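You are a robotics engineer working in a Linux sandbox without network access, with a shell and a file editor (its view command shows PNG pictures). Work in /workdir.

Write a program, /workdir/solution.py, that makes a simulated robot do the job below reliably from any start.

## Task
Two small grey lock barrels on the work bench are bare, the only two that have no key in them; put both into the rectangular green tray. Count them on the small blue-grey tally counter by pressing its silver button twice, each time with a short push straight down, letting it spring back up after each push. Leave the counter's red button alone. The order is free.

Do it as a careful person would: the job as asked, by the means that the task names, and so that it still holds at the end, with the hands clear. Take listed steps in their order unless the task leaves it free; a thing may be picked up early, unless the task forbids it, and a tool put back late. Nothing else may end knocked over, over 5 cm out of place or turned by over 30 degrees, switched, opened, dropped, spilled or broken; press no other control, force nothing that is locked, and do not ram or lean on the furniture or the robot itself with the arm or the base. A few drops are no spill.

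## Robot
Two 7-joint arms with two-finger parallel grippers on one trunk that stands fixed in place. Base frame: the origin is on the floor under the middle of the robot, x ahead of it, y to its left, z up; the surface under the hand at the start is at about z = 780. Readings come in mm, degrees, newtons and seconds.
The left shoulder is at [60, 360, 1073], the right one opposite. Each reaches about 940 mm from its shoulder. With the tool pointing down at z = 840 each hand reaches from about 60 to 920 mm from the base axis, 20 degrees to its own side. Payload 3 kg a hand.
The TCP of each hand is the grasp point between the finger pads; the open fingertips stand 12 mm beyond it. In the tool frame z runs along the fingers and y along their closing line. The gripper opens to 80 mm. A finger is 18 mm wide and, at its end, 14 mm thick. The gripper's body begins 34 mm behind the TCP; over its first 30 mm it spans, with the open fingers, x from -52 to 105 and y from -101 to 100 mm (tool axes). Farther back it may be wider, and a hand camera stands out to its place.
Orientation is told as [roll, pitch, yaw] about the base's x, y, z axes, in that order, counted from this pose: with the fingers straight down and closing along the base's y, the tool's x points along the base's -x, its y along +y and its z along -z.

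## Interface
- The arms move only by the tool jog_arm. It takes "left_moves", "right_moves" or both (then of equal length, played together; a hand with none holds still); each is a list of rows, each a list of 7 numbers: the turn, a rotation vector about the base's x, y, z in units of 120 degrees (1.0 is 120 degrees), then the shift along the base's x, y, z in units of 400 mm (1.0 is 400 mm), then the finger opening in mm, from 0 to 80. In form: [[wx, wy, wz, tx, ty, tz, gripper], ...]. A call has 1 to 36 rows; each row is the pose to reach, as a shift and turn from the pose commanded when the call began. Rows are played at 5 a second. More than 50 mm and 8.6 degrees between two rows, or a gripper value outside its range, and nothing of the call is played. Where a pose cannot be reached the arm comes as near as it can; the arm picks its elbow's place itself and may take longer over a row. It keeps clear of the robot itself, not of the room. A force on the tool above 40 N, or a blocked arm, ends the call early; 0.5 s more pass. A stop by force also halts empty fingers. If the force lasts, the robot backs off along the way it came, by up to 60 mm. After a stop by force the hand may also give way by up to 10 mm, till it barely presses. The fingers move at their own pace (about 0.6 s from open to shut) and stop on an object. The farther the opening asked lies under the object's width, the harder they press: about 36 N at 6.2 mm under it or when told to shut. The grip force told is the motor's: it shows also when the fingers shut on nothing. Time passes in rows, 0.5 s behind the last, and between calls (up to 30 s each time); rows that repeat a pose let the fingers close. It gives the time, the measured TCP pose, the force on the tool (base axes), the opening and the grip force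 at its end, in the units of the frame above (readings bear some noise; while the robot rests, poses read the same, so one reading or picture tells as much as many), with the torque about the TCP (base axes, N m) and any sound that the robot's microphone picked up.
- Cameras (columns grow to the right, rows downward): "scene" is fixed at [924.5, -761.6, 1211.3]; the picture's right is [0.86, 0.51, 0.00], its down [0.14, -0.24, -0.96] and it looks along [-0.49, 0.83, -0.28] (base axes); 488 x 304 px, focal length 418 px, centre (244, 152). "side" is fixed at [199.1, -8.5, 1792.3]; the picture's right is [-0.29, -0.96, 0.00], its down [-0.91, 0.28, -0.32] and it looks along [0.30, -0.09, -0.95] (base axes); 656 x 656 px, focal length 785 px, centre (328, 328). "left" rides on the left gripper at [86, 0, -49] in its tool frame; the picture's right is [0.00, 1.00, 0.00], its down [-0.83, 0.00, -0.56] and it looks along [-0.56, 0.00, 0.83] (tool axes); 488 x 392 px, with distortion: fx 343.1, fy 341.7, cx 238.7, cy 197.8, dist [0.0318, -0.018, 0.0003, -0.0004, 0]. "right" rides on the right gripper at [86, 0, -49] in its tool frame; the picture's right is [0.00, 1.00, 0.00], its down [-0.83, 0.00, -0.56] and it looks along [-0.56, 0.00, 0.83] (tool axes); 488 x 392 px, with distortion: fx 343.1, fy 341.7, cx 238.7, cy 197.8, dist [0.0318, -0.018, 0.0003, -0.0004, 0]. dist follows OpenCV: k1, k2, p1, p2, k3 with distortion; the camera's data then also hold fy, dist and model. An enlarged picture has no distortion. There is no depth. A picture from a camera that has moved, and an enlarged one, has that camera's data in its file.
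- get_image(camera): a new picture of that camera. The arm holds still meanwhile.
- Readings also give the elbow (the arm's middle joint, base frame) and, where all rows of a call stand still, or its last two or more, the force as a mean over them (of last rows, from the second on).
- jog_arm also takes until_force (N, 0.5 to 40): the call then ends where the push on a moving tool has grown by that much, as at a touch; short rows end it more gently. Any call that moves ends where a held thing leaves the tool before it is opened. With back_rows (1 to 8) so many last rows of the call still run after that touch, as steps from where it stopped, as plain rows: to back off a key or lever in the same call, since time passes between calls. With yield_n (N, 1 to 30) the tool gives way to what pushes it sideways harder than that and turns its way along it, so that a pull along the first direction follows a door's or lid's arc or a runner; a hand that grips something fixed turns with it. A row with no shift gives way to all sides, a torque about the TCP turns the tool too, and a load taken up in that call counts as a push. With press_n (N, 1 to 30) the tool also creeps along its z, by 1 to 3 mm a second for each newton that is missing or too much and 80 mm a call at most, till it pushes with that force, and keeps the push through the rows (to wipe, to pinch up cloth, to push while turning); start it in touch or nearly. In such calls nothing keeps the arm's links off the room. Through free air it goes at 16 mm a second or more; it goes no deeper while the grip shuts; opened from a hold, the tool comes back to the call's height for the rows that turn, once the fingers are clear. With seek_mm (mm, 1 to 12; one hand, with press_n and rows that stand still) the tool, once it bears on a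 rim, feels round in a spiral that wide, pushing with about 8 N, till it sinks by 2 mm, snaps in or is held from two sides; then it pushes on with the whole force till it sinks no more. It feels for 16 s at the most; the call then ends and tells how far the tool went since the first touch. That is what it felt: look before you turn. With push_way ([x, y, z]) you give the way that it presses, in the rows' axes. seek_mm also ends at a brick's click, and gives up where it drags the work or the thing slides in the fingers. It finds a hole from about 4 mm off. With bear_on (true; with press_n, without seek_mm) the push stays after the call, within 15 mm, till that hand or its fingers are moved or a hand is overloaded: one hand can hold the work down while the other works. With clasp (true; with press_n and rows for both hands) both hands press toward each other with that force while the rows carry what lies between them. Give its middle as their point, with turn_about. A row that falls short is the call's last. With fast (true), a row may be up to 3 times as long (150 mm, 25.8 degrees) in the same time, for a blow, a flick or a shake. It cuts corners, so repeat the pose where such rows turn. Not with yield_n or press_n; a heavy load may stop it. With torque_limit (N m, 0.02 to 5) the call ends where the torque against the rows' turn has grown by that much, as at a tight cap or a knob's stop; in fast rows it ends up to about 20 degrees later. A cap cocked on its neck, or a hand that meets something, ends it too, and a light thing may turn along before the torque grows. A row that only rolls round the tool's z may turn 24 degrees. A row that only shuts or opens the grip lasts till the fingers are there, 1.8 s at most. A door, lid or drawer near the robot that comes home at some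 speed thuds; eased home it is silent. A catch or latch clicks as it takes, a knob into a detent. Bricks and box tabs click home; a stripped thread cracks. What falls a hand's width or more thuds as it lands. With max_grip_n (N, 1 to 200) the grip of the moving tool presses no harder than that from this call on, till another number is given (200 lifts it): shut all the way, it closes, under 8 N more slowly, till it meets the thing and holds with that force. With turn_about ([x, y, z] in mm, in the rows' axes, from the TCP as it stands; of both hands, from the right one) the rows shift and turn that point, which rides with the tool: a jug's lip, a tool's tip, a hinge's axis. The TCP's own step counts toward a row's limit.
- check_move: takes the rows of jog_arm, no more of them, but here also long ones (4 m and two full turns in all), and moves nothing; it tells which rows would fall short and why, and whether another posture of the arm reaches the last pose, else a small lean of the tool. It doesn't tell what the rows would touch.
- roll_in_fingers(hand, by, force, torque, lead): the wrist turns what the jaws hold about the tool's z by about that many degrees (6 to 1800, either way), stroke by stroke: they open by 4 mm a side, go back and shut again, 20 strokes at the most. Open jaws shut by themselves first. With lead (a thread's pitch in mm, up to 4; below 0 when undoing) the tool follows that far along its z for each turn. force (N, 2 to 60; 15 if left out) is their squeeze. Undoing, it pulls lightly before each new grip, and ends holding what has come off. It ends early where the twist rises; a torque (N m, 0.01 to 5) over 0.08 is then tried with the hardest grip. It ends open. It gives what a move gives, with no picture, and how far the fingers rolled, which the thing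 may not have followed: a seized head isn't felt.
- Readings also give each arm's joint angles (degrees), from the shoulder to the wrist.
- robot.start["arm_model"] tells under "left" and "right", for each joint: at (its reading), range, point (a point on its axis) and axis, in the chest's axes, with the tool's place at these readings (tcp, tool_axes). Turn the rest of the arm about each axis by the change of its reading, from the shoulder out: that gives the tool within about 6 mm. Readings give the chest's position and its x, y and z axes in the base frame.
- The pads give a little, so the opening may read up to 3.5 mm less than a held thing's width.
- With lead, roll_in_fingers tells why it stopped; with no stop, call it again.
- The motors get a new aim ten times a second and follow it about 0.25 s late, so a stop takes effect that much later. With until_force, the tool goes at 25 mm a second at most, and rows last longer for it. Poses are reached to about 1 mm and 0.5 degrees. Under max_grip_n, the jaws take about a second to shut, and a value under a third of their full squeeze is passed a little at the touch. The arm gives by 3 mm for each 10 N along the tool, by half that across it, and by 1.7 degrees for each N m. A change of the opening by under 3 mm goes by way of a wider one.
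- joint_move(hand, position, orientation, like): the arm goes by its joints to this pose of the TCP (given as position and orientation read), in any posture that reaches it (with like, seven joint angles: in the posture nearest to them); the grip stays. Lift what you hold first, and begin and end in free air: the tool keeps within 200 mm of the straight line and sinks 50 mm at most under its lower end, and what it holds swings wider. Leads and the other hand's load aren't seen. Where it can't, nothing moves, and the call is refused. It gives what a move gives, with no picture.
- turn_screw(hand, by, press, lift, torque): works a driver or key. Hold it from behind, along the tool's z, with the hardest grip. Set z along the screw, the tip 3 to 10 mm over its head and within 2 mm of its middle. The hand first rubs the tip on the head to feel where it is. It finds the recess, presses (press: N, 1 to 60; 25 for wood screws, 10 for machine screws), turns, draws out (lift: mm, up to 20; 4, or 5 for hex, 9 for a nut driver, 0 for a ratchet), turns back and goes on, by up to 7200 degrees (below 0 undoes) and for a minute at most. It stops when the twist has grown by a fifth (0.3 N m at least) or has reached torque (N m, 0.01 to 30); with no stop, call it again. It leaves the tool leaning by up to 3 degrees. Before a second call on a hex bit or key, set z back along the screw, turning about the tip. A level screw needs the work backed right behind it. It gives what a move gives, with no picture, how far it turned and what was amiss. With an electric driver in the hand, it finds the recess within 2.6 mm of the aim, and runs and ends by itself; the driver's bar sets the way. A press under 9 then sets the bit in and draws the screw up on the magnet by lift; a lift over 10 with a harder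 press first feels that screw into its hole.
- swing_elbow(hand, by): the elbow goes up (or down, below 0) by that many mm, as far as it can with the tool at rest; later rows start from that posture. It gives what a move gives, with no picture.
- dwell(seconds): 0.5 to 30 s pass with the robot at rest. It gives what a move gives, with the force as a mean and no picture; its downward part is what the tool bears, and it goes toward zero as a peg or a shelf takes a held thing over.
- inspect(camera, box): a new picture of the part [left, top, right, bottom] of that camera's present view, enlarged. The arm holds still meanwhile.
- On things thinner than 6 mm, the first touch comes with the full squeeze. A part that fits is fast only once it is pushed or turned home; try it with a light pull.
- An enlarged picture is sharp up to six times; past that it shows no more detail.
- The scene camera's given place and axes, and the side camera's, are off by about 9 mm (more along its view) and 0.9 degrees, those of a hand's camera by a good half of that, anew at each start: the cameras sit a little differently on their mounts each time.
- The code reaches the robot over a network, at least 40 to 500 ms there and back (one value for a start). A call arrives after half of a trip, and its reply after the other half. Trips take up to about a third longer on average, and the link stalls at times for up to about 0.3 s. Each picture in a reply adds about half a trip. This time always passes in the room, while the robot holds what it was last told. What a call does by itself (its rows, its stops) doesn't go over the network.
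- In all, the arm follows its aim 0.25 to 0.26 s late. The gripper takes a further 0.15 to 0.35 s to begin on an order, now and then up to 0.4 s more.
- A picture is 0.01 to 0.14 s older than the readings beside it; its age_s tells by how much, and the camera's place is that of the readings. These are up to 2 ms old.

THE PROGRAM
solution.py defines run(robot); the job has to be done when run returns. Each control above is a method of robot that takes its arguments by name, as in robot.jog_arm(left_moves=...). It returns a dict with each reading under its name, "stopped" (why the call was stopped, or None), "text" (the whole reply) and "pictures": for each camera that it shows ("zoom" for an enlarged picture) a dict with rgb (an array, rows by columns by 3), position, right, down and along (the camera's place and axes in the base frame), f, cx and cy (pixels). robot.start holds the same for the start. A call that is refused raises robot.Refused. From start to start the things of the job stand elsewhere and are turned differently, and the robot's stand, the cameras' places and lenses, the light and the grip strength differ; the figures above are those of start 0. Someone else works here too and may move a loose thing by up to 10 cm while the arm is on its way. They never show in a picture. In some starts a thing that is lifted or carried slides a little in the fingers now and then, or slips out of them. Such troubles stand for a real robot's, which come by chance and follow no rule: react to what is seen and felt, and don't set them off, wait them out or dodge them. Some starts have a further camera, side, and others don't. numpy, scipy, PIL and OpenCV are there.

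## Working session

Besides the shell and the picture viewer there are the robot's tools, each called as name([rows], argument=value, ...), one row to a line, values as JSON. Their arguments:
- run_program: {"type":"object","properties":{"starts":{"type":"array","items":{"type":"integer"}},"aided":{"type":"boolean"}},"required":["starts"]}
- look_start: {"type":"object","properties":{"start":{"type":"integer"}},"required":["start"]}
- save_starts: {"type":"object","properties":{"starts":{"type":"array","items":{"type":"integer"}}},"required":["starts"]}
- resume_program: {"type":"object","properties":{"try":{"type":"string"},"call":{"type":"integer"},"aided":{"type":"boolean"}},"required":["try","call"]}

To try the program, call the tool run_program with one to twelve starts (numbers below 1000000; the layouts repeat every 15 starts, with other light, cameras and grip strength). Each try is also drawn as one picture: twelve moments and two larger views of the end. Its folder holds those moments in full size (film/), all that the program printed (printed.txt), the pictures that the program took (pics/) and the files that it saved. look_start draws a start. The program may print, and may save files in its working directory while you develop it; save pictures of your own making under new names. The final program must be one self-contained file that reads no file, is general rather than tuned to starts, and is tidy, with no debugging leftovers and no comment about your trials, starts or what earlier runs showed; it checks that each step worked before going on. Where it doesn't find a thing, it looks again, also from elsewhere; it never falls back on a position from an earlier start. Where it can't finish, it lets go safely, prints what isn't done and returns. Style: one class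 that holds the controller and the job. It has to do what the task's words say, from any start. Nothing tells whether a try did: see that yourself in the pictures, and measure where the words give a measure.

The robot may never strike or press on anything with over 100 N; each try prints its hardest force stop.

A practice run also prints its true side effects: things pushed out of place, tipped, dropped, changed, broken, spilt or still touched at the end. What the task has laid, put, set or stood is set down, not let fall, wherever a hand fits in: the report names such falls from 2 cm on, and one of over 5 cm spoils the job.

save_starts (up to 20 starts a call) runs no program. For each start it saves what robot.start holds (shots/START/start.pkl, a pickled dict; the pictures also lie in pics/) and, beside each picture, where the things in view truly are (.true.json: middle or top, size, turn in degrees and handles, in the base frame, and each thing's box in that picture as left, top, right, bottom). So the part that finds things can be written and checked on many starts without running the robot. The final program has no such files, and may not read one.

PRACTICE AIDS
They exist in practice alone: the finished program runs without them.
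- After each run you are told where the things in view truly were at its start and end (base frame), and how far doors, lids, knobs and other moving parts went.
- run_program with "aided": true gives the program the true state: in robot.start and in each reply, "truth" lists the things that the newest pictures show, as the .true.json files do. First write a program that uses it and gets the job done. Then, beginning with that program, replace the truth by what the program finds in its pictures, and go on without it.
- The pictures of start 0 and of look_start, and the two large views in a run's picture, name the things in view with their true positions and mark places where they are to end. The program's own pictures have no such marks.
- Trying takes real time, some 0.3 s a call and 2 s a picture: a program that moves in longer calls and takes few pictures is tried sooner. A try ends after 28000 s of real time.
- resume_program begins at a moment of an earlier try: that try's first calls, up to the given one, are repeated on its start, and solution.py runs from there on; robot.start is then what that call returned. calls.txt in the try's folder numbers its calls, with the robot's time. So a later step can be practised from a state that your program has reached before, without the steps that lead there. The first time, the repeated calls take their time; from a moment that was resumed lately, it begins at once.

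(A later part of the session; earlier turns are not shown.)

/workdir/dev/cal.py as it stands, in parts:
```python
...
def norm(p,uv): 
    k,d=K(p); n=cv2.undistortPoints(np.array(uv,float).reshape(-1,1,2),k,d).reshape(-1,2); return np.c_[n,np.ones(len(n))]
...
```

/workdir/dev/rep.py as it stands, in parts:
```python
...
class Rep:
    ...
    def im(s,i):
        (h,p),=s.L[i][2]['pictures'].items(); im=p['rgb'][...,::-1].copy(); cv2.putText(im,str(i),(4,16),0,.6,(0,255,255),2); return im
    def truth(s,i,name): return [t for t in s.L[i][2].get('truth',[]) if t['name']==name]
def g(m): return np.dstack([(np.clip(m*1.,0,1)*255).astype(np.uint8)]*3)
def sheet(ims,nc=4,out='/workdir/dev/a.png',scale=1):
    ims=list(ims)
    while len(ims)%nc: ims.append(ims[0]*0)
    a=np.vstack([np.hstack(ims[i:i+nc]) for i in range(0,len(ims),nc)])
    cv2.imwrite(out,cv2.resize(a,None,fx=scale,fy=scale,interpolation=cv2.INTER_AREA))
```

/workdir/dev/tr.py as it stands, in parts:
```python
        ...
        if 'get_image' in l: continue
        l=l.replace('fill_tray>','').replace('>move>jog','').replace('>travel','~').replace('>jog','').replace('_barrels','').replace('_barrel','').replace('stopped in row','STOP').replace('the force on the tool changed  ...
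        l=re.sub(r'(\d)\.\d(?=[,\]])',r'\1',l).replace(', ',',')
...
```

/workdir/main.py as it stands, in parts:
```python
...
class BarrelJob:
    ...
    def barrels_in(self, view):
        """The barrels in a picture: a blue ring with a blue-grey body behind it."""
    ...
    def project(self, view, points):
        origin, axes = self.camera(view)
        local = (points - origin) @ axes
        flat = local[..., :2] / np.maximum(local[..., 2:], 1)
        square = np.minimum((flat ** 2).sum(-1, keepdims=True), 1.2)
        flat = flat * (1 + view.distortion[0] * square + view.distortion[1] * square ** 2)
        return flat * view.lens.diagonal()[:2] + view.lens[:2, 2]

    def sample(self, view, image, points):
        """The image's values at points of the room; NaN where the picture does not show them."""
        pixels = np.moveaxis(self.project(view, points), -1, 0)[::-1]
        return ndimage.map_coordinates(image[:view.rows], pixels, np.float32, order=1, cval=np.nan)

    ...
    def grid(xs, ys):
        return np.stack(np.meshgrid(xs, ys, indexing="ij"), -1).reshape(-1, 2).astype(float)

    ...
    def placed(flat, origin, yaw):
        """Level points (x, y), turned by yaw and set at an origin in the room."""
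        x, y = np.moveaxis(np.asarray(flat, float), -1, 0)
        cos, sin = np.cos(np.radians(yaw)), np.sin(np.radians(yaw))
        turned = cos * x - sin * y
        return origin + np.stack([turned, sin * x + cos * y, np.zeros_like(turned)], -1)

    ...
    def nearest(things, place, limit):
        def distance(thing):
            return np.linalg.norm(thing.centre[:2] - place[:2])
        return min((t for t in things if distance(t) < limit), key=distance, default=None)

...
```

run_program(starts=[1,2,3,5,6,7,8,9,10,11,12,13], aided=true)

```text
start 1: the program ran to its end; ended at 233 s after 111 calls; force stops 0; side effects: none; picture: runs/012_start1/film.png
truly, at the start (base frame, mm): lock barrel middle [784.0, 83.0, 786.0], turned -150.0 degrees; parts tray middle [369.0, -77.0, 797.0], turned 116.0 degrees; lock barrel middle [529.0, -7.0, 786.0], turned 87.0 degrees; count key middle [504.0, -293.0, 830.0], slid to -0.0 (shut 0.0, open 6.0); zero key middle [504.0, -264.0, 830.0], slid to -0.0 (shut 0.0, open 6.0); lock set middle [597.0, -252.0, 786.0], turned -95.0 degrees; lock set middle [597.0, -353.0, 786.0], turned 95.0 degrees; lock set middle [737.0, 270.0, 795.0], turned 104.0 degrees; lock set middle [645.0, -36.0, 789.0], turned 150.0 degrees; key pair middle [779.0, 261.0, 795.0], turned 119.0 degrees; key pair middle [745.0, 294.0, 808.0], turned 15.0 degrees; lock set middle [777.0, -72.0, 831.0], turned -107.0 degrees; desk lamp middle [365.0, -550.0, 1008.0], turned 145.0 degrees; key pair middle [792.0, 287.0, 803.0], turned 154.0 degrees; lock set middle [768.0, -51.0, 804.0], turned 179.0 degrees; lock set middle [779.0, -67.0, 818.0], turned 143.0 degrees
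truly, at the end (base frame, mm): lock barrel middle [357.0, -106.0, 790.0], turned -64.0 degrees; parts tray middle [369.0, -77.0, 797.0], turned 116.0 degrees; lock barrel middle [381.0, -97.0, 790.0], turned 118.0 degrees; count key middle [504.0, -293.0, 830.0], slid to -0.0 (shut 0.0, open 6.0); zero key middle [504.0, -264.0, 830.0], slid to -0.0 (shut 0.0, open 6.0); lock set middle [645.0, -36.0, 789.0], turned 150.0 degrees; key pair middle [694.0, -98.0, 809.0], turned 79.0 degrees; lock set middle [597.0, -252.0, 786.0], turned -95.0 degrees; lock set middle [700.0, -151.0, 812.0], turned -51.0 degrees; lock set middle [687.0, -136.0, 794.0], turned -80.0 degrees; lock set middle [704.0, -78.0, 799.0], turned 4.0 degrees; key pair middle [724.0, -93.0, 803.0], turned 29.0 degrees; lock set middle [703.0, -186.0, 804.0], turned -3.0 degrees; key pair middle [694.0, -211.0, 793.0], turned -53.0 degrees; key pair middle [707.0, -154.0, 786.0], turned -71.0 degrees; lock set middle [713.0, -81.0, 788.0], turned 97.0 degrees
truly, parts that move: count key slides from 0 (shut) to 6 (open) mm: -0 at the start, -0 to -0 on the way, -0 at the end; zero key slides from 0 (shut) to 6 (open) mm: -0 at the start, -0 to -0 on the way, -0 at the end
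0 TEST FAULT near_0_6
29 TEST dropped at [ 429.  -70.  840.    0.   -1. -137.]
29 Trying again: the barrel has slipped out of the fingers
111 Done: 2 of 2 barrels in the tray, 2 of 2 counted.

start 2: the program ran to its end; ended at 198 s after 107 calls; force stops 0; side effects: none; picture: runs/012_start2/film.png
truly, at the start (base frame, mm): lock barrel middle [784.0, 83.0, 786.0], turned -150.0 degrees; parts tray middle [337.0, -191.0, 797.0], turned -93.0 degrees; lock barrel middle [529.0, -7.0, 786.0], turned 87.0 degrees; count key middle [504.0, -293.0, 830.0], slid to -0.0 (shut 0.0, open 6.0); zero key middle [504.0, -264.0, 830.0], slid to -0.0 (shut 0.0, open 6.0); desk lamp middle [365.0, -551.0, 1008.0], turned 145.0 degrees; lock set middle [645.0, -36.0, 789.0], turned 150.0 degrees; lock set middle [777.0, -72.0, 831.0], turned -107.0 degrees; lock set middle [704.0, -78.0, 799.0], turned 4.0 degrees; lock set middle [779.0, -67.0, 818.0], turned 143.0 degrees; lock set middle [768.0, -51.0, 804.0], turned 179.0 degrees; key pair middle [724.0, -94.0, 803.0], turned 29.0 degrees; key pair middle [694.0, -98.0, 809.0], turned 79.0 degrees; lock set middle [597.0, -353.0, 786.0], turned 95.0 degrees; key pair middle [728.0, -48.0, 792.0], turned -164.0 degrees; lock set middle [597.0, -252.0, 786.0], turned -95.0 degrees
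truly, at the end (base frame, mm): lock barrel middle [326.0, -169.0, 790.0], turned 86.0 degrees; parts tray middle [337.0, -191.0, 797.0], turned -93.0 degrees; lock barrel middle [349.0, -215.0, 790.0], turned 176.0 degrees; count key middle [504.0, -293.0, 830.0], slid to -0.0 (shut 0.0, open 6.0); zero key middle [504.0, -264.0, 830.0], slid to -0.0 (shut 0.0, open 6.0); lock set middle [645.0, -36.0, 789.0], turned 150.0 degrees; key pair middle [694.0, -98.0, 809.0], turned 79.0 degrees; lock set middle [597.0, -252.0, 786.0], turned -95.0 degrees; lock set middle [700.0, -151.0, 812.0], turned -51.0 degrees; lock set middle [687.0, -136.0, 794.0], turned -80.0 degrees; lock set middle [704.0, -78.0, 799.0], turned 4.0 degrees; key pair middle [724.0, -94.0, 803.0], turned 29.0 degrees; lock set middle [703.0, -187.0, 804.0], turned -3.0 degrees; key pair middle [694.0, -212.0, 793.0], turned -53.0 degrees; key pair middle [707.0, -154.0, 786.0], turned -71.0 degrees; lock set middle [713.0, -82.0, 788.0], turned 97.0 degrees
truly, parts that move: count key slides from 0 (shut) to 6 (open) mm: -0 at the start, -0 to -0 on the way, -0 at the end; zero key slides from 0 (shut) to 6 (open) mm: -0 at the start, -0 to -0 on the way, -0 at the end
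0 TEST FAULT near_1_6
53 TEST dropped at [ 398. -128.  840.   -0.   -0.  -14.]
53 Trying again: the barrel has slipped out of the fingers
107 Done: 2 of 2 barrels in the tray, 2 of 2 counted.

start 3: the program ran to its end; ended at 231 s after 111 calls; force stops 0; side effects: none; picture: runs/012_start3/film.png
truly, at the start (base frame, mm): lock barrel middle [784.0, 83.0, 786.0], turned -150.0 degrees; parts tray middle [418.0, -57.0, 797.0], turned 116.0 degrees; lock barrel middle [529.0, -7.0, 786.0], turned 87.0 degrees; count key middle [504.0, -293.0, 830.0], slid to -0.0 (shut 0.0, open 6.0); zero key middle [504.0, -264.0, 830.0], slid to -0.0 (shut 0.0, open 6.0); desk lamp middle [365.0, -551.0, 1008.0], turned 145.0 degrees; lock set middle [597.0, -252.0, 786.0], turned -95.0 degrees; lock set middle [645.0, -36.0, 789.0], turned 150.0 degrees; lock set middle [597.0, -353.0, 786.0], turned 95.0 degrees; lock set middle [704.0, -78.0, 799.0], turned 4.0 degrees; key pair middle [694.0, -98.0, 809.0], turned 79.0 degrees; key pair middle [728.0, -48.0, 792.0], turned -164.0 degrees; key pair middle [724.0, -94.0, 803.0], turned 29.0 degrees; lock set middle [768.0, -51.0, 804.0], turned 179.0 degrees; lock set middle [777.0, -72.0, 831.0], turned -107.0 degrees; lock set middle [713.0, -82.0, 788.0], turned 97.0 degrees
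truly, at the end (base frame, mm): lock barrel middle [406.0, -64.0, 790.0], turned -68.0 degrees; parts tray middle [413.0, -58.0, 797.0], turned 113.0 degrees; lock barrel middle [446.0, -58.0, 790.0], turned 26.0 degrees; count key middle [504.0, -293.0, 830.0], slid to -0.0 (shut 0.0, open 6.0); zero key middle [504.0, -264.0, 830.0], slid to -0.0 (shut 0.0, open 6.0); lock set middle [645.0, -36.0, 789.0], turned 150.0 degrees; key pair middle [694.0, -98.0, 809.0], turned 79.0 degrees; lock set middle [597.0, -252.0, 786.0], turned -95.0 degrees; lock set middle [700.0, -151.0, 812.0], turned -51.0 degrees; lock set middle [687.0, -136.0, 794.0], turned -80.0 degrees; lock set middle [704.0, -78.0, 799.0], turned 4.0 degrees; key pair middle [724.0, -94.0, 803.0], turned 29.0 degrees; lock set middle [703.0, -187.0, 804.0], turned -3.0 degrees; key pair middle [694.0, -212.0, 793.0], turned -53.0 degrees; key pair middle [707.0, -154.0, 786.0], turned -71.0 degrees; lock set middle [713.0, -82.0, 788.0], turned 97.0 degrees
truly, parts that move: count key slides from 0 (shut) to 6 (open) mm: -0 at the start, -0 to -0 on the way, -0 at the end; zero key slides from 0 (shut) to 6 (open) mm: -0 at the start, -0 to -0 on the way, -0 at the end
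0 TEST FAULT near_0_14
29 TEST dropped at [ 483.  -42.  840.    0.   -2. -123.]
29 Trying again: the barrel has slipped out of the fingers
111 Done: 2 of 2 barrels in the tray, 2 of 2 counted.

start 5: the program ran to its end; ended at 240 s after 107 calls; force stops 0; side effects: none; picture: runs/012_start5/film.png
truly, at the start (base frame, mm): lock barrel middle [784.0, 83.0, 786.0], turned -150.0 degrees; parts tray middle [335.0, -117.0, 797.0], turned -136.0 degrees; lock barrel middle [529.0, -7.0, 786.0], turned 87.0 degrees; count key middle [504.0, -293.0, 830.0], slid to -0.0 (shut 0.0, open 6.0); zero key middle [504.0, -264.0, 830.0], slid to -0.0 (shut 0.0, open 6.0); lock set middle [597.0, -353.0, 786.0], turned 95.0 degrees; desk lamp middle [365.0, -550.0, 1008.0], turned 145.0 degrees; lock set middle [645.0, -36.0, 789.0], turned 150.0 degrees; lock set middle [777.0, -72.0, 831.0], turned -107.0 degrees; lock set middle [597.0, -252.0, 786.0], turned -95.0 degrees; lock set middle [779.0, -67.0, 818.0], turned 143.0 degrees; lock set middle [704.0, -78.0, 799.0], turned 4.0 degrees; lock set middle [768.0, -51.0, 804.0], turned 179.0 degrees; key pair middle [708.0, -315.0, 801.0], turned -11.0 degrees; key pair middle [729.0, -48.0, 792.0], turned -164.0 degrees; key tote middle [692.0, -521.0, 830.0], turned 100.0 degrees
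truly, at the end (base frame, mm): lock barrel middle [341.0, -94.0, 790.0], turned 133.0 degrees; parts tray middle [335.0, -117.0, 797.0], turned -136.0 degrees; lock barrel middle [329.0, -144.0, 790.0], turned 134.0 degrees; count key middle [504.0, -293.0, 830.0], slid to -0.0 (shut 0.0, open 6.0); zero key middle [504.0, -264.0, 830.0], slid to -0.0 (shut 0.0, open 6.0); lock set middle [645.0, -36.0, 789.0], turned 150.0 degrees; key pair middle [694.0, -98.0, 809.0], turned 79.0 degrees; lock set middle [597.0, -252.0, 786.0], turned -95.0 degrees; lock set middle [700.0, -151.0, 812.0], turned -51.0 degrees; lock set middle [687.0, -136.0, 794.0], turned -80.0 degrees; lock set middle [704.0, -78.0, 799.0], turned 4.0 degrees; key pair middle [724.0, -93.0, 803.0], turned 29.0 degrees; lock set middle [703.0, -186.0, 804.0], turned -3.0 degrees; key pair middle [694.0, -211.0, 793.0], turned -53.0 degrees; key pair middle [707.0, -154.0, 786.0], turned -71.0 degrees; lock set middle [713.0, -81.0, 788.0], turned 97.0 degrees
truly, parts that move: count key slides from 0 (shut) to 6 (open) mm: -0 at the start, -0 to -0 on the way, -0 at the end; zero key slides from 0 (shut) to 6 (open) mm: -0 at the start, -0 to -0 on the way, -0 at the end
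0 TEST FAULT near_1_14
53 TEST dropped at [408. -70. 840.   0.   0. -49.]
53 Trying again: the barrel has slipped out of the fingers
107 Done: 2 of 2 barrels in the tray, 2 of 2 counted.

start 6: the program ran to its end; ended at 226 s after 106 calls; force stops 0; side effects: none; picture: runs/012_start6/film.png
truly, at the start (base frame, mm): lock barrel middle [784.0, 83.0, 786.0], turned -150.0 degrees; parts tray middle [412.0, -53.0, 797.0], turned -12.0 degrees; lock barrel middle [529.0, -7.0, 786.0], turned 87.0 degrees; count key middle [504.0, -293.0, 830.0], slid to -0.0 (shut 0.0, open 6.0); zero key middle [504.0, -264.0, 830.0], slid to -0.0 (shut 0.0, open 6.0); lock set middle [597.0, -353.0, 786.0], turned 95.0 degrees; lock set middle [597.0, -252.0, 786.0], turned -95.0 degrees; key pair middle [708.0, -316.0, 801.0], turned -11.0 degrees; lock set middle [719.0, -250.0, 802.0], turned 28.0 degrees; key pair middle [730.0, -323.0, 801.0], turned 82.0 degrees; lock set middle [743.0, -284.0, 810.0], turned -90.0 degrees; lock set middle [733.0, -264.0, 796.0], turned 55.0 degrees; key pair middle [703.0, -245.0, 789.0], turned -29.0 degrees; lock set middle [785.0, -313.0, 818.0], turned 14.0 degrees; lock set middle [719.0, -304.0, 790.0], turned 23.0 degrees; lock set middle [703.0, -187.0, 804.0], turned -3.0 degrees
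truly, at the end (base frame, mm): lock barrel middle [413.0, -74.0, 790.0], turned 168.0 degrees; parts tray middle [412.0, -53.0, 797.0], turned -12.0 degrees; lock barrel middle [439.0, -41.0, 790.0], turned 77.0 degrees; count key middle [504.0, -293.0, 830.0], slid to -0.0 (shut 0.0, open 6.0); zero key middle [504.0, -264.0, 830.0], slid to -0.0 (shut 0.0, open 6.0); lock set middle [645.0, -36.0, 789.0], turned 150.0 degrees; key pair middle [694.0, -98.0, 809.0], turned 79.0 degrees; lock set middle [597.0, -252.0, 786.0], turned -95.0 degrees; lock set middle [700.0, -151.0, 812.0], turned -51.0 degrees; lock set middle [687.0, -136.0, 794.0], turned -80.0 degrees; lock set middle [704.0, -78.0, 799.0], turned 4.0 degrees; key pair middle [724.0, -94.0, 803.0], turned 29.0 degrees; lock set middle [703.0, -187.0, 804.0], turned -3.0 degrees; key pair middle [694.0, -212.0, 793.0], turned -53.0 degrees; key pair middle [707.0, -154.0, 786.0], turned -71.0 degrees; lock set middle [713.0, -82.0, 788.0], turned 97.0 degrees
truly, parts that move: count key slides from 0 (shut) to 6 (open) mm: -0 at the start, -0 to -0 on the way, -0 at the end; zero key slides from 0 (shut) to 6 (open) mm: -0 at the start, -0 to -0 on the way, -0 at the end
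0 TEST FAULT drop6
52 TEST dropped at [602.  66. 840.  -0.   0. -81.]
52 Trying again: the barrel has slipped out of the fingers
106 Done: 2 of 2 barrels in the tray, 2 of 2 counted.

start 7: the program ran to its end; ended at 250 s after 115 calls; force stops 0; side effects: none; picture: runs/012_start7/film.png
truly, at the start (base frame, mm): lock barrel middle [784.0, 33.0, 786.0], turned -150.0 degrees; parts tray middle [348.0, -86.0, 797.0], turned 105.0 degrees; lock barrel middle [529.0, -57.0, 786.0], turned 87.0 degrees; count key middle [504.0, -343.0, 830.0], slid to -0.0 (shut 0.0, open 6.0); zero key middle [504.0, -314.0, 830.0], slid to -0.0 (shut 0.0, open 6.0); desk lamp middle [365.0, -601.0, 1008.0], turned 145.0 degrees; lock set middle [597.0, -302.0, 786.0], turned -95.0 degrees; lock set middle [597.0, -403.0, 786.0], turned 95.0 degrees; lock set middle [645.0, -86.0, 789.0], turned 150.0 degrees
truly, at the end (base frame, mm): lock barrel middle [332.0, -105.0, 790.0], turned -75.0 degrees; parts tray middle [348.0, -86.0, 797.0], turned 105.0 degrees; lock barrel middle [370.0, -105.0, 790.0], turned 16.0 degrees; count key middle [504.0, -343.0, 830.0], slid to -0.0 (shut 0.0, open 6.0); zero key middle [504.0, -314.0, 830.0], slid to -0.0 (shut 0.0, open 6.0); lock set middle [645.0, -86.0, 789.0], turned 150.0 degrees; key pair middle [694.0, -148.0, 809.0], turned 79.0 degrees; lock set middle [700.0, -201.0, 812.0], turned -51.0 degrees; lock set middle [704.0, -128.0, 799.0], turned 4.0 degrees; lock set middle [687.0, -186.0, 794.0], turned -80.0 degrees; key pair middle [724.0, -144.0, 803.0], turned 29.0 degrees; lock set middle [597.0, -302.0, 786.0], turned -95.0 degrees; lock set middle [713.0, -132.0, 788.0], turned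 97.0 degrees; lock set middle [703.0, -237.0, 804.0], turned -3.0 degrees; key pair middle [707.0, -204.0, 786.0], turned -71.0 degrees; key pair middle [694.0, -262.0, 793.0], turned -53.0 degrees
truly, parts that move: count key slides from 0 (shut) to 6 (open) mm: -0 at the start, -0 to -0 on the way, -0 at the end; zero key slides from 0 (shut) to 6 (open) mm: -0 at the start, -0 to -0 on the way, -0 at the end
0 TEST FAULT reloc_0_1
30 Trying again: TEST relocated to [ 440. -100.  793.    0.   -4. -152.]
115 Done: 2 of 2 barrels in the tray, 2 of 2 counted.

start 8: the program ran to its end; ended at 201 s after 111 calls; force stops 0; side effects: none; picture: runs/012_start8/film.png
truly, at the start (base frame, mm): lock barrel middle [784.0, 83.0, 786.0], turned -150.0 degrees; parts tray middle [457.0, -150.0, 797.0], turned 51.0 degrees; lock barrel middle [529.0, -7.0, 786.0], turned 87.0 degrees; count key middle [504.0, -293.0, 830.0], slid to -0.0 (shut 0.0, open 6.0); zero key middle [504.0, -264.0, 830.0], slid to -0.0 (shut 0.0, open 6.0); lock set middle [597.0, -252.0, 786.0], turned -95.0 degrees; lock set middle [597.0, -353.0, 786.0], turned 95.0 degrees; desk lamp middle [365.0, -551.0, 1008.0], turned 145.0 degrees; lock set middle [645.0, -36.0, 789.0], turned 150.0 degrees; key pair middle [708.0, -316.0, 801.0], turned -11.0 degrees; lock set middle [704.0, -78.0, 799.0], turned 4.0 degrees; lock set middle [700.0, -151.0, 812.0], turned -51.0 degrees; key pair middle [694.0, -98.0, 809.0], turned 79.0 degrees; key pair middle [694.0, -212.0, 793.0], turned -53.0 degrees; lock set middle [703.0, -187.0, 804.0], turned -3.0 degrees; lock set middle [719.0, -250.0, 802.0], turned 28.0 degrees
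truly, at the end (base frame, mm): lock barrel middle [434.0, -144.0, 790.0], turned -130.0 degrees; parts tray middle [457.0, -150.0, 797.0], turned 51.0 degrees; lock barrel middle [454.0, -178.0, 790.0], turned 142.0 degrees; count key middle [504.0, -293.0, 830.0], slid to -0.0 (shut 0.0, open 6.0); zero key middle [504.0, -264.0, 830.0], slid to -0.0 (shut 0.0, open 6.0); lock set middle [645.0, -36.0, 789.0], turned 150.0 degrees; key pair middle [694.0, -98.0, 809.0], turned 79.0 degrees; lock set middle [597.0, -252.0, 786.0], turned -95.0 degrees; lock set middle [700.0, -151.0, 812.0], turned -51.0 degrees; lock set middle [687.0, -136.0, 794.0], turned -80.0 degrees; lock set middle [704.0, -78.0, 799.0], turned 4.0 degrees; key pair middle [724.0, -94.0, 803.0], turned 29.0 degrees; lock set middle [703.0, -187.0, 804.0], turned -3.0 degrees; key pair middle [694.0, -212.0, 793.0], turned -53.0 degrees; key pair middle [707.0, -154.0, 786.0], turned -71.0 degrees; lock set middle [713.0, -82.0, 788.0], turned 97.0 degrees
truly, parts that move: count key slides from 0 (shut) to 6 (open) mm: -0 at the start, -0 to -0 on the way, -0 at the end; zero key slides from 0 (shut) to 6 (open) mm: -0 at the start, -0 to -0 on the way, -0 at the end
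0 TEST FAULT reloc_1_2
54 Trying again: TEST relocated to [754.  44. 793.   0.   0. -72.]
111 Done: 2 of 2 barrels in the tray, 2 of 2 counted.

start 9: the program ran to its end; ended at 234 s after 113 calls; force stops 0; side effects: none; picture: runs/012_start9/film.png
truly, at the start (base frame, mm): lock barrel middle [784.0, 33.0, 786.0], turned -150.0 degrees; parts tray middle [430.0, -184.0, 797.0], turned 70.0 degrees; lock barrel middle [529.0, -57.0, 786.0], turned 87.0 degrees; count key middle [504.0, -343.0, 830.0], slid to -0.0 (shut 0.0, open 6.0); zero key middle [504.0, -314.0, 830.0], slid to -0.0 (shut 0.0, open 6.0); lock set middle [645.0, -86.0, 789.0], turned 150.0 degrees; lock set middle [704.0, -128.0, 799.0], turned 4.0 degrees; key pair middle [694.0, -148.0, 809.0], turned 79.0 degrees; key pair middle [728.0, -98.0, 792.0], turned -164.0 degrees; key pair middle [724.0, -144.0, 803.0], turned 29.0 degrees; lock set middle [768.0, -101.0, 804.0], turned 179.0 degrees; lock set middle [713.0, -132.0, 788.0], turned 97.0 degrees; lock set middle [777.0, -122.0, 831.0], turned -107.0 degrees; lock set middle [597.0, -302.0, 786.0], turned -95.0 degrees; lock set middle [779.0, -117.0, 818.0], turned 143.0 degrees; lock set middle [687.0, -186.0, 794.0], turned -80.0 degrees
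truly, at the end (base frame, mm): lock barrel middle [424.0, -161.0, 790.0], turned -19.0 degrees; parts tray middle [430.0, -184.0, 797.0], turned 70.0 degrees; lock barrel middle [436.0, -211.0, 790.0], turned 159.0 degrees; count key middle [504.0, -343.0, 830.0], slid to -0.0 (shut 0.0, open 6.0); zero key middle [504.0, -314.0, 830.0], slid to -0.0 (shut 0.0, open 6.0); lock set middle [645.0, -86.0, 789.0], turned 150.0 degrees; key pair middle [694.0, -148.0, 809.0], turned 79.0 degrees; lock set middle [700.0, -201.0, 812.0], turned -51.0 degrees; lock set middle [704.0, -128.0, 799.0], turned 4.0 degrees; lock set middle [687.0, -186.0, 794.0], turned -80.0 degrees; key pair middle [724.0, -144.0, 803.0], turned 29.0 degrees; lock set middle [597.0, -302.0, 786.0], turned -95.0 degrees; lock set middle [713.0, -132.0, 788.0], turned 97.0 degrees; lock set middle [703.0, -237.0, 804.0], turned -3.0 degrees; key pair middle [707.0, -204.0, 786.0], turned -71.0 degrees; key pair middle [694.0, -262.0, 793.0], turned -53.0 degrees
truly, parts that move: count key slides from 0 (shut) to 6 (open) mm: -0 at the start, -0 to -0 on the way, -0 at the end; zero key slides from 0 (shut) to 6 (open) mm: -0 at the start, -0 to -0 on the way, -0 at the end
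0 TEST FAULT reloc_1_3
54 Trying again: TEST relocated to [747.  69. 793.   0.   0.   1.]
113 Done: 2 of 2 barrels in the tray, 2 of 2 counted.

start 10: the program ran to its end; ended at 163 s after 88 calls; force stops 0; side effects: none; picture: runs/012_start10/film.png
truly, at the start (base frame, mm): lock barrel middle [834.0, 133.0, 786.0], turned -150.0 degrees; parts tray middle [381.0, 14.0, 797.0], turned -86.0 degrees; lock barrel middle [579.0, 43.0, 786.0], turned 87.0 degrees; count key middle [554.0, -243.0, 830.0], slid to -0.0 (shut 0.0, open 6.0); lock set middle [695.0, 14.0, 789.0], turned 150.0 degrees; zero key middle [554.0, -214.0, 830.0], slid to -0.0 (shut 0.0, open 6.0); lock set middle [647.0, -302.0, 786.0], turned 95.0 degrees; key pair middle [744.0, -47.0, 809.0], turned 79.0 degrees; lock set middle [754.0, -28.0, 799.0], turned 4.0 degrees; key pair middle [758.0, -265.0, 801.0], turned -11.0 degrees; lock set middle [647.0, -202.0, 786.0], turned -95.0 degrees; key pair middle [774.0, -43.0, 803.0], turned 29.0 degrees; lock set middle [737.0, -86.0, 794.0], turned -80.0 degrees; key pair middle [780.0, -272.0, 801.0], turned 82.0 degrees; lock set middle [763.0, -31.0, 788.0], turned 97.0 degrees; key pair middle [778.0, 2.0, 792.0], turned -164.0 degrees
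truly, at the end (base frame, mm): lock barrel middle [358.0, 1.0, 790.0], turned -86.0 degrees; parts tray middle [381.0, 14.0, 797.0], turned -86.0 degrees; lock barrel middle [396.0, -9.0, 790.0], turned -176.0 degrees; count key middle [554.0, -243.0, 830.0], slid to -0.0 (shut 0.0, open 6.0); zero key middle [554.0, -214.0, 830.0], slid to -0.0 (shut 0.0, open 6.0); lock set middle [647.0, -202.0, 786.0], turned -95.0 degrees; lock set middle [695.0, 14.0, 789.0], turned 150.0 degrees; lock set middle [750.0, -101.0, 812.0], turned -51.0 degrees; key pair middle [744.0, -47.0, 809.0], turned 79.0 degrees; lock set middle [737.0, -86.0, 794.0], turned -80.0 degrees; lock set middle [753.0, -136.0, 804.0], turned -3.0 degrees; lock set middle [647.0, -302.0, 786.0], turned 95.0 degrees; key pair middle [744.0, -161.0, 793.0], turned -53.0 degrees; lock set middle [754.0, -28.0, 799.0], turned 4.0 degrees; key pair middle [774.0, -43.0, 803.0], turned 29.0 degrees; key pair middle [753.0, -194.0, 789.0], turned -29.0 degrees
truly, parts that move: count key slides from 0 (shut) to 6 (open) mm: -0 at the start, -0 to -0 on the way, -0 at the end; zero key slides from 0 (shut) to 6 (open) mm: -0 at the start, -0 to -0 on the way, -0 at the end
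0 TEST FAULT deaf
88 Done: 2 of 2 barrels in the tray, 2 of 2 counted.

start 11: the program ran to its end; ended at 1348 s after 716 calls; force stops 0; side effects: none; picture: runs/012_start11/film.png
truly, at the start (base frame, mm): lock barrel middle [784.0, 33.0, 786.0], turned -150.0 degrees; parts tray middle [381.0, -177.0, 797.0], turned -47.0 degrees; lock barrel middle [529.0, -57.0, 786.0], turned 87.0 degrees; count key middle [504.0, -343.0, 830.0], slid to -0.0 (shut 0.0, open 6.0); grease pump middle [607.0, 750.0, 976.0], slid to -0.0 (shut 0.0, open 22.0); sample key middle [560.0, 440.0, 855.0], turned 90.0 degrees; test lock middle [560.0, 446.0, 832.0], turned to 0.0 degrees (shut 0.0, open 90.0); key middle [538.0, 602.0, 807.0], turned 92.0 degrees; zero key middle [504.0, -314.0, 830.0], slid to -0.0 (shut 0.0, open 6.0); spare key middle [533.0, 608.0, 809.0], turned to -8.0 degrees (shut -14.0, open 150.0); parts tray middle [565.0, 575.0, 797.0], turned 178.0 degrees; key middle [598.0, 595.0, 792.0], turned 52.0 degrees; spare key middle [599.0, 608.0, 798.0], turned to 0.6 degrees (shut -40.0, open 150.0); jar lid middle [715.0, 590.0, 859.0], turned 70.0 degrees; desk lamp middle [365.0, -600.0, 1008.0], turned 145.0 degrees; lock set middle [597.0, -302.0, 786.0], turned -95.0 degrees
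truly, at the end (base frame, mm): lock barrel middle [407.0, -171.0, 790.0], turned 134.0 degrees; parts tray middle [381.0, -177.0, 797.0], turned -47.0 degrees; lock barrel middle [577.0, -50.0, 786.0], turned 170.0 degrees; count key middle [504.0, -343.0, 830.0], slid to -0.0 (shut 0.0, open 6.0); zero key middle [504.0, -314.0, 830.0], slid to -0.0 (shut 0.0, open 6.0); lock set middle [645.0, -86.0, 789.0], turned 150.0 degrees; key pair middle [694.0, -148.0, 809.0], turned 79.0 degrees; lock set middle [700.0, -201.0, 812.0], turned -51.0 degrees; lock set middle [704.0, -128.0, 799.0], turned 4.0 degrees; lock set middle [687.0, -186.0, 794.0], turned -80.0 degrees; key pair middle [724.0, -143.0, 803.0], turned 29.0 degrees; lock set middle [597.0, -302.0, 786.0], turned -95.0 degrees; lock set middle [713.0, -131.0, 788.0], turned 97.0 degrees; lock set middle [703.0, -236.0, 804.0], turned -3.0 degrees; key pair middle [707.0, -204.0, 786.0], turned -71.0 degrees; key pair middle [729.0, -98.0, 792.0], turned -164.0 degrees
truly, parts that move: count key slides from 0 (shut) to 6 (open) mm: -0 at the start, -0 to -0 on the way, -0 at the end; grease pump slides from 0 (shut) to 22 (open) mm: -0 at the start, -0 to -0 on the way, -0 at the end; test lock turns from 0 (shut) to 90 (open) degrees: 0 at the start, 0 to 0 on the way, 0 at the end; zero key slides from 0 (shut) to 6 (open) mm: -0 at the start, -0 to -0 on the way, -0 at the end; spare key turns from -14 (shut) to 150 (open) degrees: -8 at the start, -8 to -8 on the way, -8 at the end; spare key turns from -40 (shut) to 150 (open) degrees: 0.6 at the start, 0.6 to 0.6 on the way, 0.6 at the end; spare key turns from -30 (shut) to 150 (open) degrees: -0 at the start, -0 to -0 on the way, -0 at the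 end; spare key turns from -30 (shut) to 150 (open) degrees: -0 at the start, -0 to -0 on the way, -0 at the end
0 TEST FAULT reloc_0_4
30 Trying again: TEST relocated to [578. -50. 793.   0.  -8.  -9.]
98 Trying again: no bare barrel is to be seen
142 Trying again: no bare barrel is to be seen
186 Trying again: no bare barrel is to be seen
215 Trying again: the left hand did not get there (out of reach)
218 Trying again: the left hand did not get there (out of reach)
221 Trying again: the left hand did not get there (out of reach)
224 Trying again: the left hand did not get there (out of reach)
227 Trying again: the left hand did not get there (out of reach)
227 Could not fill tray: the barrels are not all in the tray
267 Trying again: the right hand did not get there (stopped in row 4 (right hand): the arm was blocked; the commanded pose is now the measured one)
326 Trying again: the right hand did not get there (out of reach)
373 Trying again: the right hand did not get there (out of reach)
416 Trying again: the right hand did not get there (out of reach)
467 Trying again: the right hand did not get there (out of reach)
518 Trying again: the right hand did not get there (out of reach)
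569 Trying again: the right hand did not get there (out of reach)
624 Trying again: the right hand did not get there (out of reach)
667 Trying again: the right hand did not get there (out of reach)
714 Trying again: the right hand did not get there (out of reach)
714 Could not fill tray: the barrels are not all in the tray
716 Not done: 1 of 2 barrels in the tray, 2 of 2 counted.

start 12: the program ran to its end; ended at 208 s after 107 calls; force stops 0; side effects: none; picture: runs/012_start12/film.png
truly, at the start (base frame, mm): lock barrel middle [784.0, 83.0, 786.0], turned -150.0 degrees; parts tray middle [440.0, -187.0, 797.0], turned 17.0 degrees; lock barrel middle [529.0, -7.0, 786.0], turned 87.0 degrees; count key middle [504.0, -293.0, 830.0], slid to -0.0 (shut 0.0, open 6.0); sample key middle [560.0, 490.0, 855.0], turned 90.0 degrees; test lock middle [560.0, 496.0, 832.0], turned to 0.0 degrees (shut 0.0, open 90.0); grease pump middle [607.0, 800.0, 976.0], slid to -0.0 (shut 0.0, open 22.0); key middle [538.0, 652.0, 807.0], turned 91.0 degrees; spare key middle [533.0, 658.0, 809.0], turned to -8.0 degrees (shut -14.0, open 150.0); zero key middle [504.0, -264.0, 830.0], slid to -0.0 (shut 0.0, open 6.0); parts tray middle [565.0, 625.0, 797.0], turned 178.0 degrees; key middle [598.0, 645.0, 792.0], turned 52.0 degrees; spare key middle [599.0, 658.0, 798.0], turned to 0.6 degrees (shut -40.0, open 150.0); lock set middle [597.0, -353.0, 786.0], turned 95.0 degrees; jar lid middle [715.0, 640.0, 859.0], turned 70.0 degrees; desk lamp middle [365.0, -551.0, 1008.0], turned 145.0 degrees
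truly, at the end (base frame, mm): lock barrel middle [456.0, -170.0, 790.0], turned 105.0 degrees; parts tray middle [440.0, -187.0, 797.0], turned 17.0 degrees; lock barrel middle [422.0, -211.0, 790.0], turned 106.0 degrees; count key middle [504.0, -293.0, 830.0], slid to -0.0 (shut 0.0, open 6.0); zero key middle [504.0, -264.0, 830.0], slid to -0.0 (shut 0.0, open 6.0); lock set middle [645.0, -36.0, 789.0], turned 150.0 degrees; key pair middle [694.0, -98.0, 809.0], turned 79.0 degrees; lock set middle [597.0, -252.0, 786.0], turned -95.0 degrees; lock set middle [700.0, -151.0, 812.0], turned -51.0 degrees; lock set middle [687.0, -136.0, 794.0], turned -80.0 degrees; lock set middle [704.0, -78.0, 799.0], turned 4.0 degrees; key pair middle [724.0, -94.0, 803.0], turned 29.0 degrees; lock set middle [703.0, -187.0, 804.0], turned -3.0 degrees; key pair middle [694.0, -212.0, 793.0], turned -53.0 degrees; key pair middle [707.0, -154.0, 786.0], turned -71.0 degrees; lock set middle [713.0, -82.0, 788.0], turned 97.0 degrees
truly, parts that move: count key slides from 0 (shut) to 6 (open) mm: -0 at the start, -0 to -0 on the way, -0 at the end; test lock turns from 0 (shut) to 90 (open) degrees: 0 at the start, 0 to 0 on the way, 0 at the end; grease pump slides from 0 (shut) to 22 (open) mm: -0 at the start, -0 to -0 on the way, -0 at the end; spare key turns from -14 (shut) to 150 (open) degrees: -8 at the start, -8 to -8 on the way, -8 at the end; zero key slides from 0 (shut) to 6 (open) mm: -0 at the start, -0 to -0 on the way, -0 at the end; spare key turns from -40 (shut) to 150 (open) degrees: 0.6 at the start, 0.6 to 0.6 on the way, 0.6 at the end; spare key turns from -30 (shut) to 150 (open) degrees: -0 at the start, -0 to -0 on the way, -0 at the end
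0 TEST FAULT reloc_1_5
54 Trying again: TEST relocated to [736. 103. 793.   0.   0. -64.]
107 Done: 2 of 2 barrels in the tray, 2 of 2 counted.

start 13: the program ran to its end; ended at 208 s after 107 calls; force stops 0; side effects: none; picture: runs/012_start13/film.png
truly, at the start (base frame, mm): lock barrel middle [784.0, 83.0, 786.0], turned -150.0 degrees; parts tray middle [333.0, -214.0, 797.0], turned 126.0 degrees; lock barrel middle [529.0, -7.0, 786.0], turned 87.0 degrees; count key middle [504.0, -293.0, 830.0], slid to -0.0 (shut 0.0, open 6.0); zero key middle [504.0, -264.0, 830.0], slid to -0.0 (shut 0.0, open 6.0); lock set middle [645.0, -36.0, 789.0], turned 150.0 degrees; lock set middle [704.0, -78.0, 799.0], turned 4.0 degrees; lock set middle [777.0, -72.0, 831.0], turned -107.0 degrees; key pair middle [694.0, -98.0, 809.0], turned 79.0 degrees; desk lamp middle [365.0, -551.0, 1008.0], turned 145.0 degrees; key pair middle [724.0, -94.0, 803.0], turned 29.0 degrees; lock set middle [779.0, -67.0, 818.0], turned 143.0 degrees; lock set middle [768.0, -51.0, 804.0], turned 179.0 degrees; key pair middle [728.0, -48.0, 792.0], turned -164.0 degrees; lock set middle [713.0, -82.0, 788.0], turned 97.0 degrees; lock set middle [687.0, -136.0, 794.0], turned -80.0 degrees
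truly, at the end (base frame, mm): lock barrel middle [320.0, -234.0, 790.0], turned 123.0 degrees; parts tray middle [333.0, -214.0, 797.0], turned 126.0 degrees; lock barrel middle [356.0, -226.0, 790.0], turned -145.0 degrees; count key middle [504.0, -293.0, 830.0], slid to -0.0 (shut 0.0, open 6.0); zero key middle [504.0, -264.0, 830.0], slid to -0.0 (shut 0.0, open 6.0); lock set middle [645.0, -36.0, 789.0], turned 150.0 degrees; key pair middle [694.0, -98.0, 809.0], turned 79.0 degrees; lock set middle [597.0, -252.0, 786.0], turned -95.0 degrees; lock set middle [700.0, -151.0, 812.0], turned -51.0 degrees; lock set middle [687.0, -136.0, 794.0], turned -80.0 degrees; lock set middle [704.0, -78.0, 799.0], turned 4.0 degrees; key pair middle [724.0, -94.0, 803.0], turned 29.0 degrees; lock set middle [703.0, -187.0, 804.0], turned -3.0 degrees; key pair middle [694.0, -212.0, 793.0], turned -53.0 degrees; key pair middle [707.0, -154.0, 786.0], turned -71.0 degrees; lock set middle [713.0, -82.0, 788.0], turned 97.0 degrees
truly, parts that move: count key slides from 0 (shut) to 6 (open) mm: -0 at the start, -0 to -0 on the way, -0 at the end; zero key slides from 0 (shut) to 6 (open) mm: -0 at the start, -0 to -0 on the way, -0 at the end
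0 TEST FAULT reloc_0_6
30 Trying again: TEST relocated to [611. -62. 793.   0.  -4.  -4.]
107 Done: 2 of 2 barrels in the tray, 2 of 2 counted.
```

```bash
cd /workdir && cat > dev/t1.py <<'EOF'
import sys; sys.path.insert(0,'/workdir/dev')
from rep import *
R=Rep('012_start11'); J=R.J; J.hand='left'; ims=[]; T=np.array([577,-50,787.])
for i in [i for i in R.pics if 30<i<100]:
    v=R.v(i); p=J.project(v,T)
    if not(20<p[0]<468 and 20<p[1]<v.rows-10): continue
    b=J.nearest(J.barrels_in(v),T,25)
    x,y=p.astype(int); sl=(slice(max(0,y-30),y+30),slice(max(0,x-30),x+30))
    print(i,R.L[i][0].split('>')[-4],int(np.linalg.norm(v.position-T)),'ring',v.ring[sl].sum(),b and (b.centre,round(b.yaw),round(float(b.score),2),bool(b.keyless)))
    if len(ims)<6:
        ims.append(np.vstack([cv2.resize(a[sl],(240,240),interpolation=cv2.INTER_CUBIC) for a in (R.im(i),g(v.steel))]))
sheet(ims,6)
EOF
python dev/t1.py; grep -n -B2 "did not get there" runs/012_start11/trace.txt | grep -v "^--" | cut -c1-230 | sed 's/fill_tray>//; s/>look_from>travel>move>jog//' | sed -n '1,6p;16,24p'
```

```text
34 examine 338 ring 41 (array([580.7, -50.7, 787.2]), 171, 0.79, False)
36 examine 331 ring 57 (array([579.8, -50.6, 787.2]), 169, 0.83, False)
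58 search 476 ring 30 (array([581.3, -51.1, 787.2]), 169, 0.79, False)
62 search 457 ring 47 (array([578.3, -50.4, 787.2]), 170, 0.86, False)
72 search 459 ring 34 (array([580.9, -50.9, 787.2]), 172, 0.79, False)
76 search 492 ring 28 (array([578.9, -50.7, 787.2]), 169, 0.8, False)
78 search 425 ring 43 (array([579.2, -49.5, 787.2]), 165, 0.82, False)
86 search 475 ring 26 (array([579.8, -50.8, 787.2]), 172, 0.8, False)
88 search 447 ring 44 (array([577.3, -49.8, 787.2]), 166, 0.85, False)
219-214 pick_barrel>find_loose_barrel>find_loose_barrel>search>look_at>look_from>look get_image {'camera': 'left'}
220-215 t411.7 find_loose_barrel>find_loose_barrel>examine>look_at l n11 [630.7, -279.6, 965.7] [0.0, -39.0, 13.2] F[0.1, 0.2, 0.5] w40.6 q7=78.7  
221:## Trying again: the left hand did not get there (out of reach)
223-217 check_tray>find_tray>search>look_at>look_from>look get_image {'camera': 'left'}
224-218 t420.2 find_loose_barrel>find_loose_barrel>examine>look_at l n20 [675.5, -272.6, 918.3] [0.1, -42.4, 3.9] F[0.2, 0.1, -0.8] w40.6 q7=72.0  
225:## Trying again: the left hand did not get there (out of reach)
277-266 pick_barrel>find_loose_barrel>find_loose_barrel>examine>look_at>look_from>look get_image {'camera': 'right'}
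278-267 t517.4 pick_barrel>travel>move>jog r n6 [854.7, -295.5, 942.6] [0.2, -9.9, 32.9] F[-0.7, 0.1, 0.4] w27.1 q7=-23.7 stopped in row 4 (right hand): the arm was blocked; the commanded pose is now the measured one 
279:## Trying again: the right hand did not get there (stopped in row 4 (right hand): the arm was blocked; the commanded pose is now the measured one)
337-325 pick_barrel>find_loose_barrel>find_loose_barrel>search>look_at>look_from>look get_image {'camera': 'right'}
338-326 t628.4 find_loose_barrel>find_loose_barrel>search>look_at r n12 [403.6, 388.5, 992.0] [-0.1, -37.9, -8.5] F[0.2, 0.2, 0.7] w27.1 q7=92.5  
339:## Trying again: the right hand did not get there (out of reach)
385-372 pick_barrel>find_loose_barrel>find_loose_barrel>search>look_at>look_from>look get_image {'camera': 'right'}
386-373 t716.1 find_loose_barrel>find_loose_barrel>search>look_at r n12 [397.4, 391.7, 991.8] [0.1, -38.2, -8.2] F[0.1, -0.4, 0.1] w27.1 q7=95.0  
387:## Trying again: the right hand did not get there (out of reach)
```

View /workdir/dev/a.png

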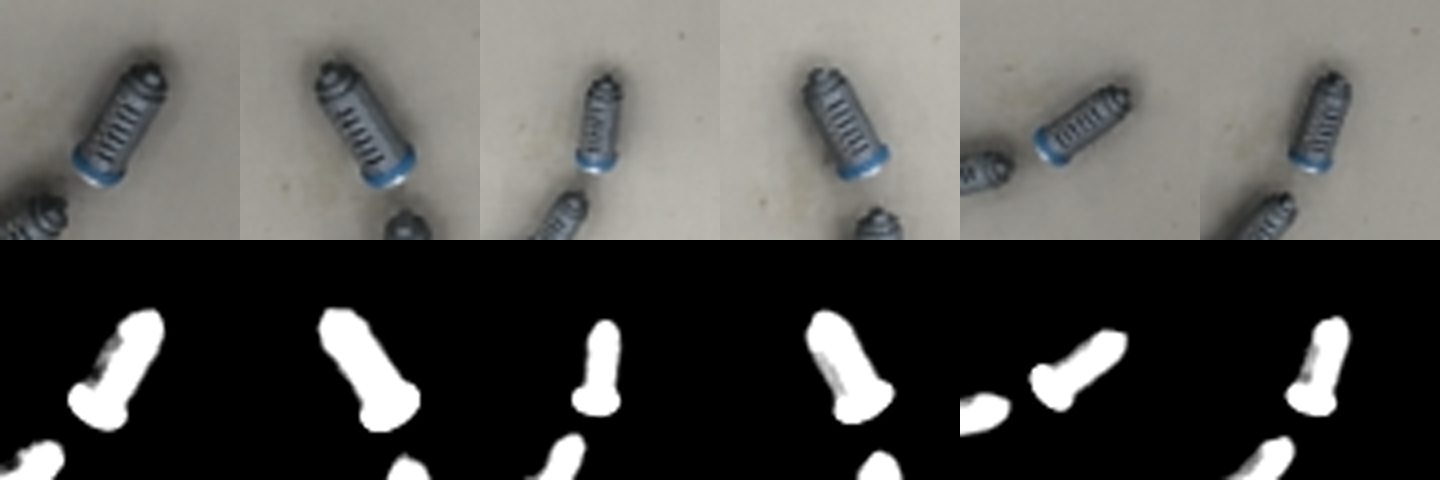

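```bash
cd /workdir && cat > dev/kp.py <<'EOF'
import sys; sys.path.insert(0,'/workdir/dev')
from rep import *
import os
from multiprocessing import Pool
XS,YS=np.arange(-60,25,.5),np.arange(-25,25,.5)
def one(r):
    R=Rep(r); J=R.J; out=[]
    for i in R.pics:
        tag=R.L[i][0]
        if 'count_barrels' in tag and 'work_with' not in tag or 'place_barrel' in tag: continue
        (h,p),=R.L[i][2]['pictures'].items()
        v=R.v(i); T=[np.array(t['centre']) for t in R.truth(i,'lock barrel')]
        for b in J.barrels_in(v):
            bare=any(np.linalg.norm(t[:2]-b.centre[:2])<8 for t in T)
            intray=any(np.linalg.norm(t[:2]-b.centre[:2])<8 and t[2]>788.5 for t in T)
            if intray: continue
            pts=J.placed(J.grid(XS,YS),b.centre,b.yaw)
            S=lambda m:J.sample(v,m,pts).reshape(len(XS),-1).astype(np.float16)
            out.append(dict(r=r,i=i,tag=tag.split('>')[-4] if tag.count('>')>3 else tag,bare=bare,keyless=bool(b.keyless),score=float(b.score),c=b.centre,d=np.linalg.norm(v.position-b.centre),
               rgb=np.nan_to_num(np.dstack([S(p['rgb'][...,k].astype(np.float32)) for k in (2,1,0)])).astype(np.uint8),bright=S(v.bright),steel=S(v.steel),dark=S(v.dark*1.)))
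        R.c.pop(i)
    return out
if __name__=='__main__':
    runs=[os.path.basename(d) for p in ('009','011','012') for d in sorted(glob.glob(f'/workdir/runs/{p}*'))]
    with Pool(2) as p: D=sum(p.map(one,runs),[])
    pickle.dump(D,open('/workdir/dev/kp.pkl','wb'))
    import collections; print(collections.Counter((d['bare'],d['keyless']) for d in D))
    for d in D:
        if d['keyless'] and not d['bare']: print(d['r'],d['i'],d['tag'],d['c'],round(d['score'],2),int(d['d']))
    rng=np.random.default_rng(0)
    def pick(f,n):
        S=[d for d in D if f(d)]; S=[S[k] for k in rng.permutation(len(S))[:n]]; return [d['rgb'] for d in S]+[D[0]['rgb']*0]*(n-len(S))
    sheet(pick(lambda d:d['bare'] and not d['keyless'],15)+pick(lambda d:not d['bare'] and d['keyless'],15)+pick(lambda d:not d['bare'] and not d['keyless'],45),15)
EOF
time python dev/kp.py | head -30
```

```text
Counter({(False, False): 920, (True, True): 452, (True, False): 123, (False, True): 25})
011_start6 84 examine [ 611.4 -365.4  788.7] 0.74 404
011_start6 87 fill_tray>pick_barrel>look [ 559.9 -268.   788.7] 0.56 177
011_start6 94 examine [ 610.7 -365.9  788.7] 0.74 403
011_start6 107 fill_tray>pick_barrel>look [ 560.4 -267.5  788.7] 0.57 177
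011_start6 114 examine [ 611.2 -365.1  788.7] 0.69 403
011_start6 117 fill_tray>pick_barrel>look [ 558.9 -308.3  788.7] 0.63 187
011_start6 149 examine [ 560.5 -311.   788.7] 0.56 374
011_start6 173 examine [ 560.2 -310.7  788.7] 0.56 374
011_start6 209 examine [ 560.9 -310.5  788.7] 0.57 374
011_start6 233 examine [ 560.7 -310.4  788.7] 0.56 376
011_start9 17 examine [791.1  36.8 787.3] 0.81 465
012_start11 206 search [ 841.3 -143.8  787.2] 0.57 465
012_start11 214 search [ 913.1 -247.1  787.2] 0.55 585
012_start11 236 count_barrels>work_with>look_from>look [ 408.1 -179.3  787.2] 0.8 437
012_start11 260 examine [ 884.5 -277.   787.2] 0.7 325
012_start11 262 examine [ 879.4 -277.9  787.2] 0.69 279
012_start11 266 examine [ 860.9 -144.9  787.2] 0.64 333
012_start11 313 search [ 543.  -351.4  787.2] 0.63 490
012_start11 426 search [ 546.2 -358.1  787.2] 0.61 459
012_start11 509 search [ 542.8 -352.1  787.2] 0.62 491
012_start11 560 search [ 542.6 -362.9  787.2] 0.64 496
012_start11 579 search [ 546.6 -348.4  787.2] 0.59 456
012_start11 615 search [ 542.3 -362.9  787.2] 0.65 498
012_start12 85 count_barrels>work_with>look_from>look [ 456.9 -179.4  788.2] 0.87 440
012_start7 36 examine [792.1  36.2 787.7] 0.8 461
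real	0m35.888s
user	1m3.163s
sys	0m1.828s
```

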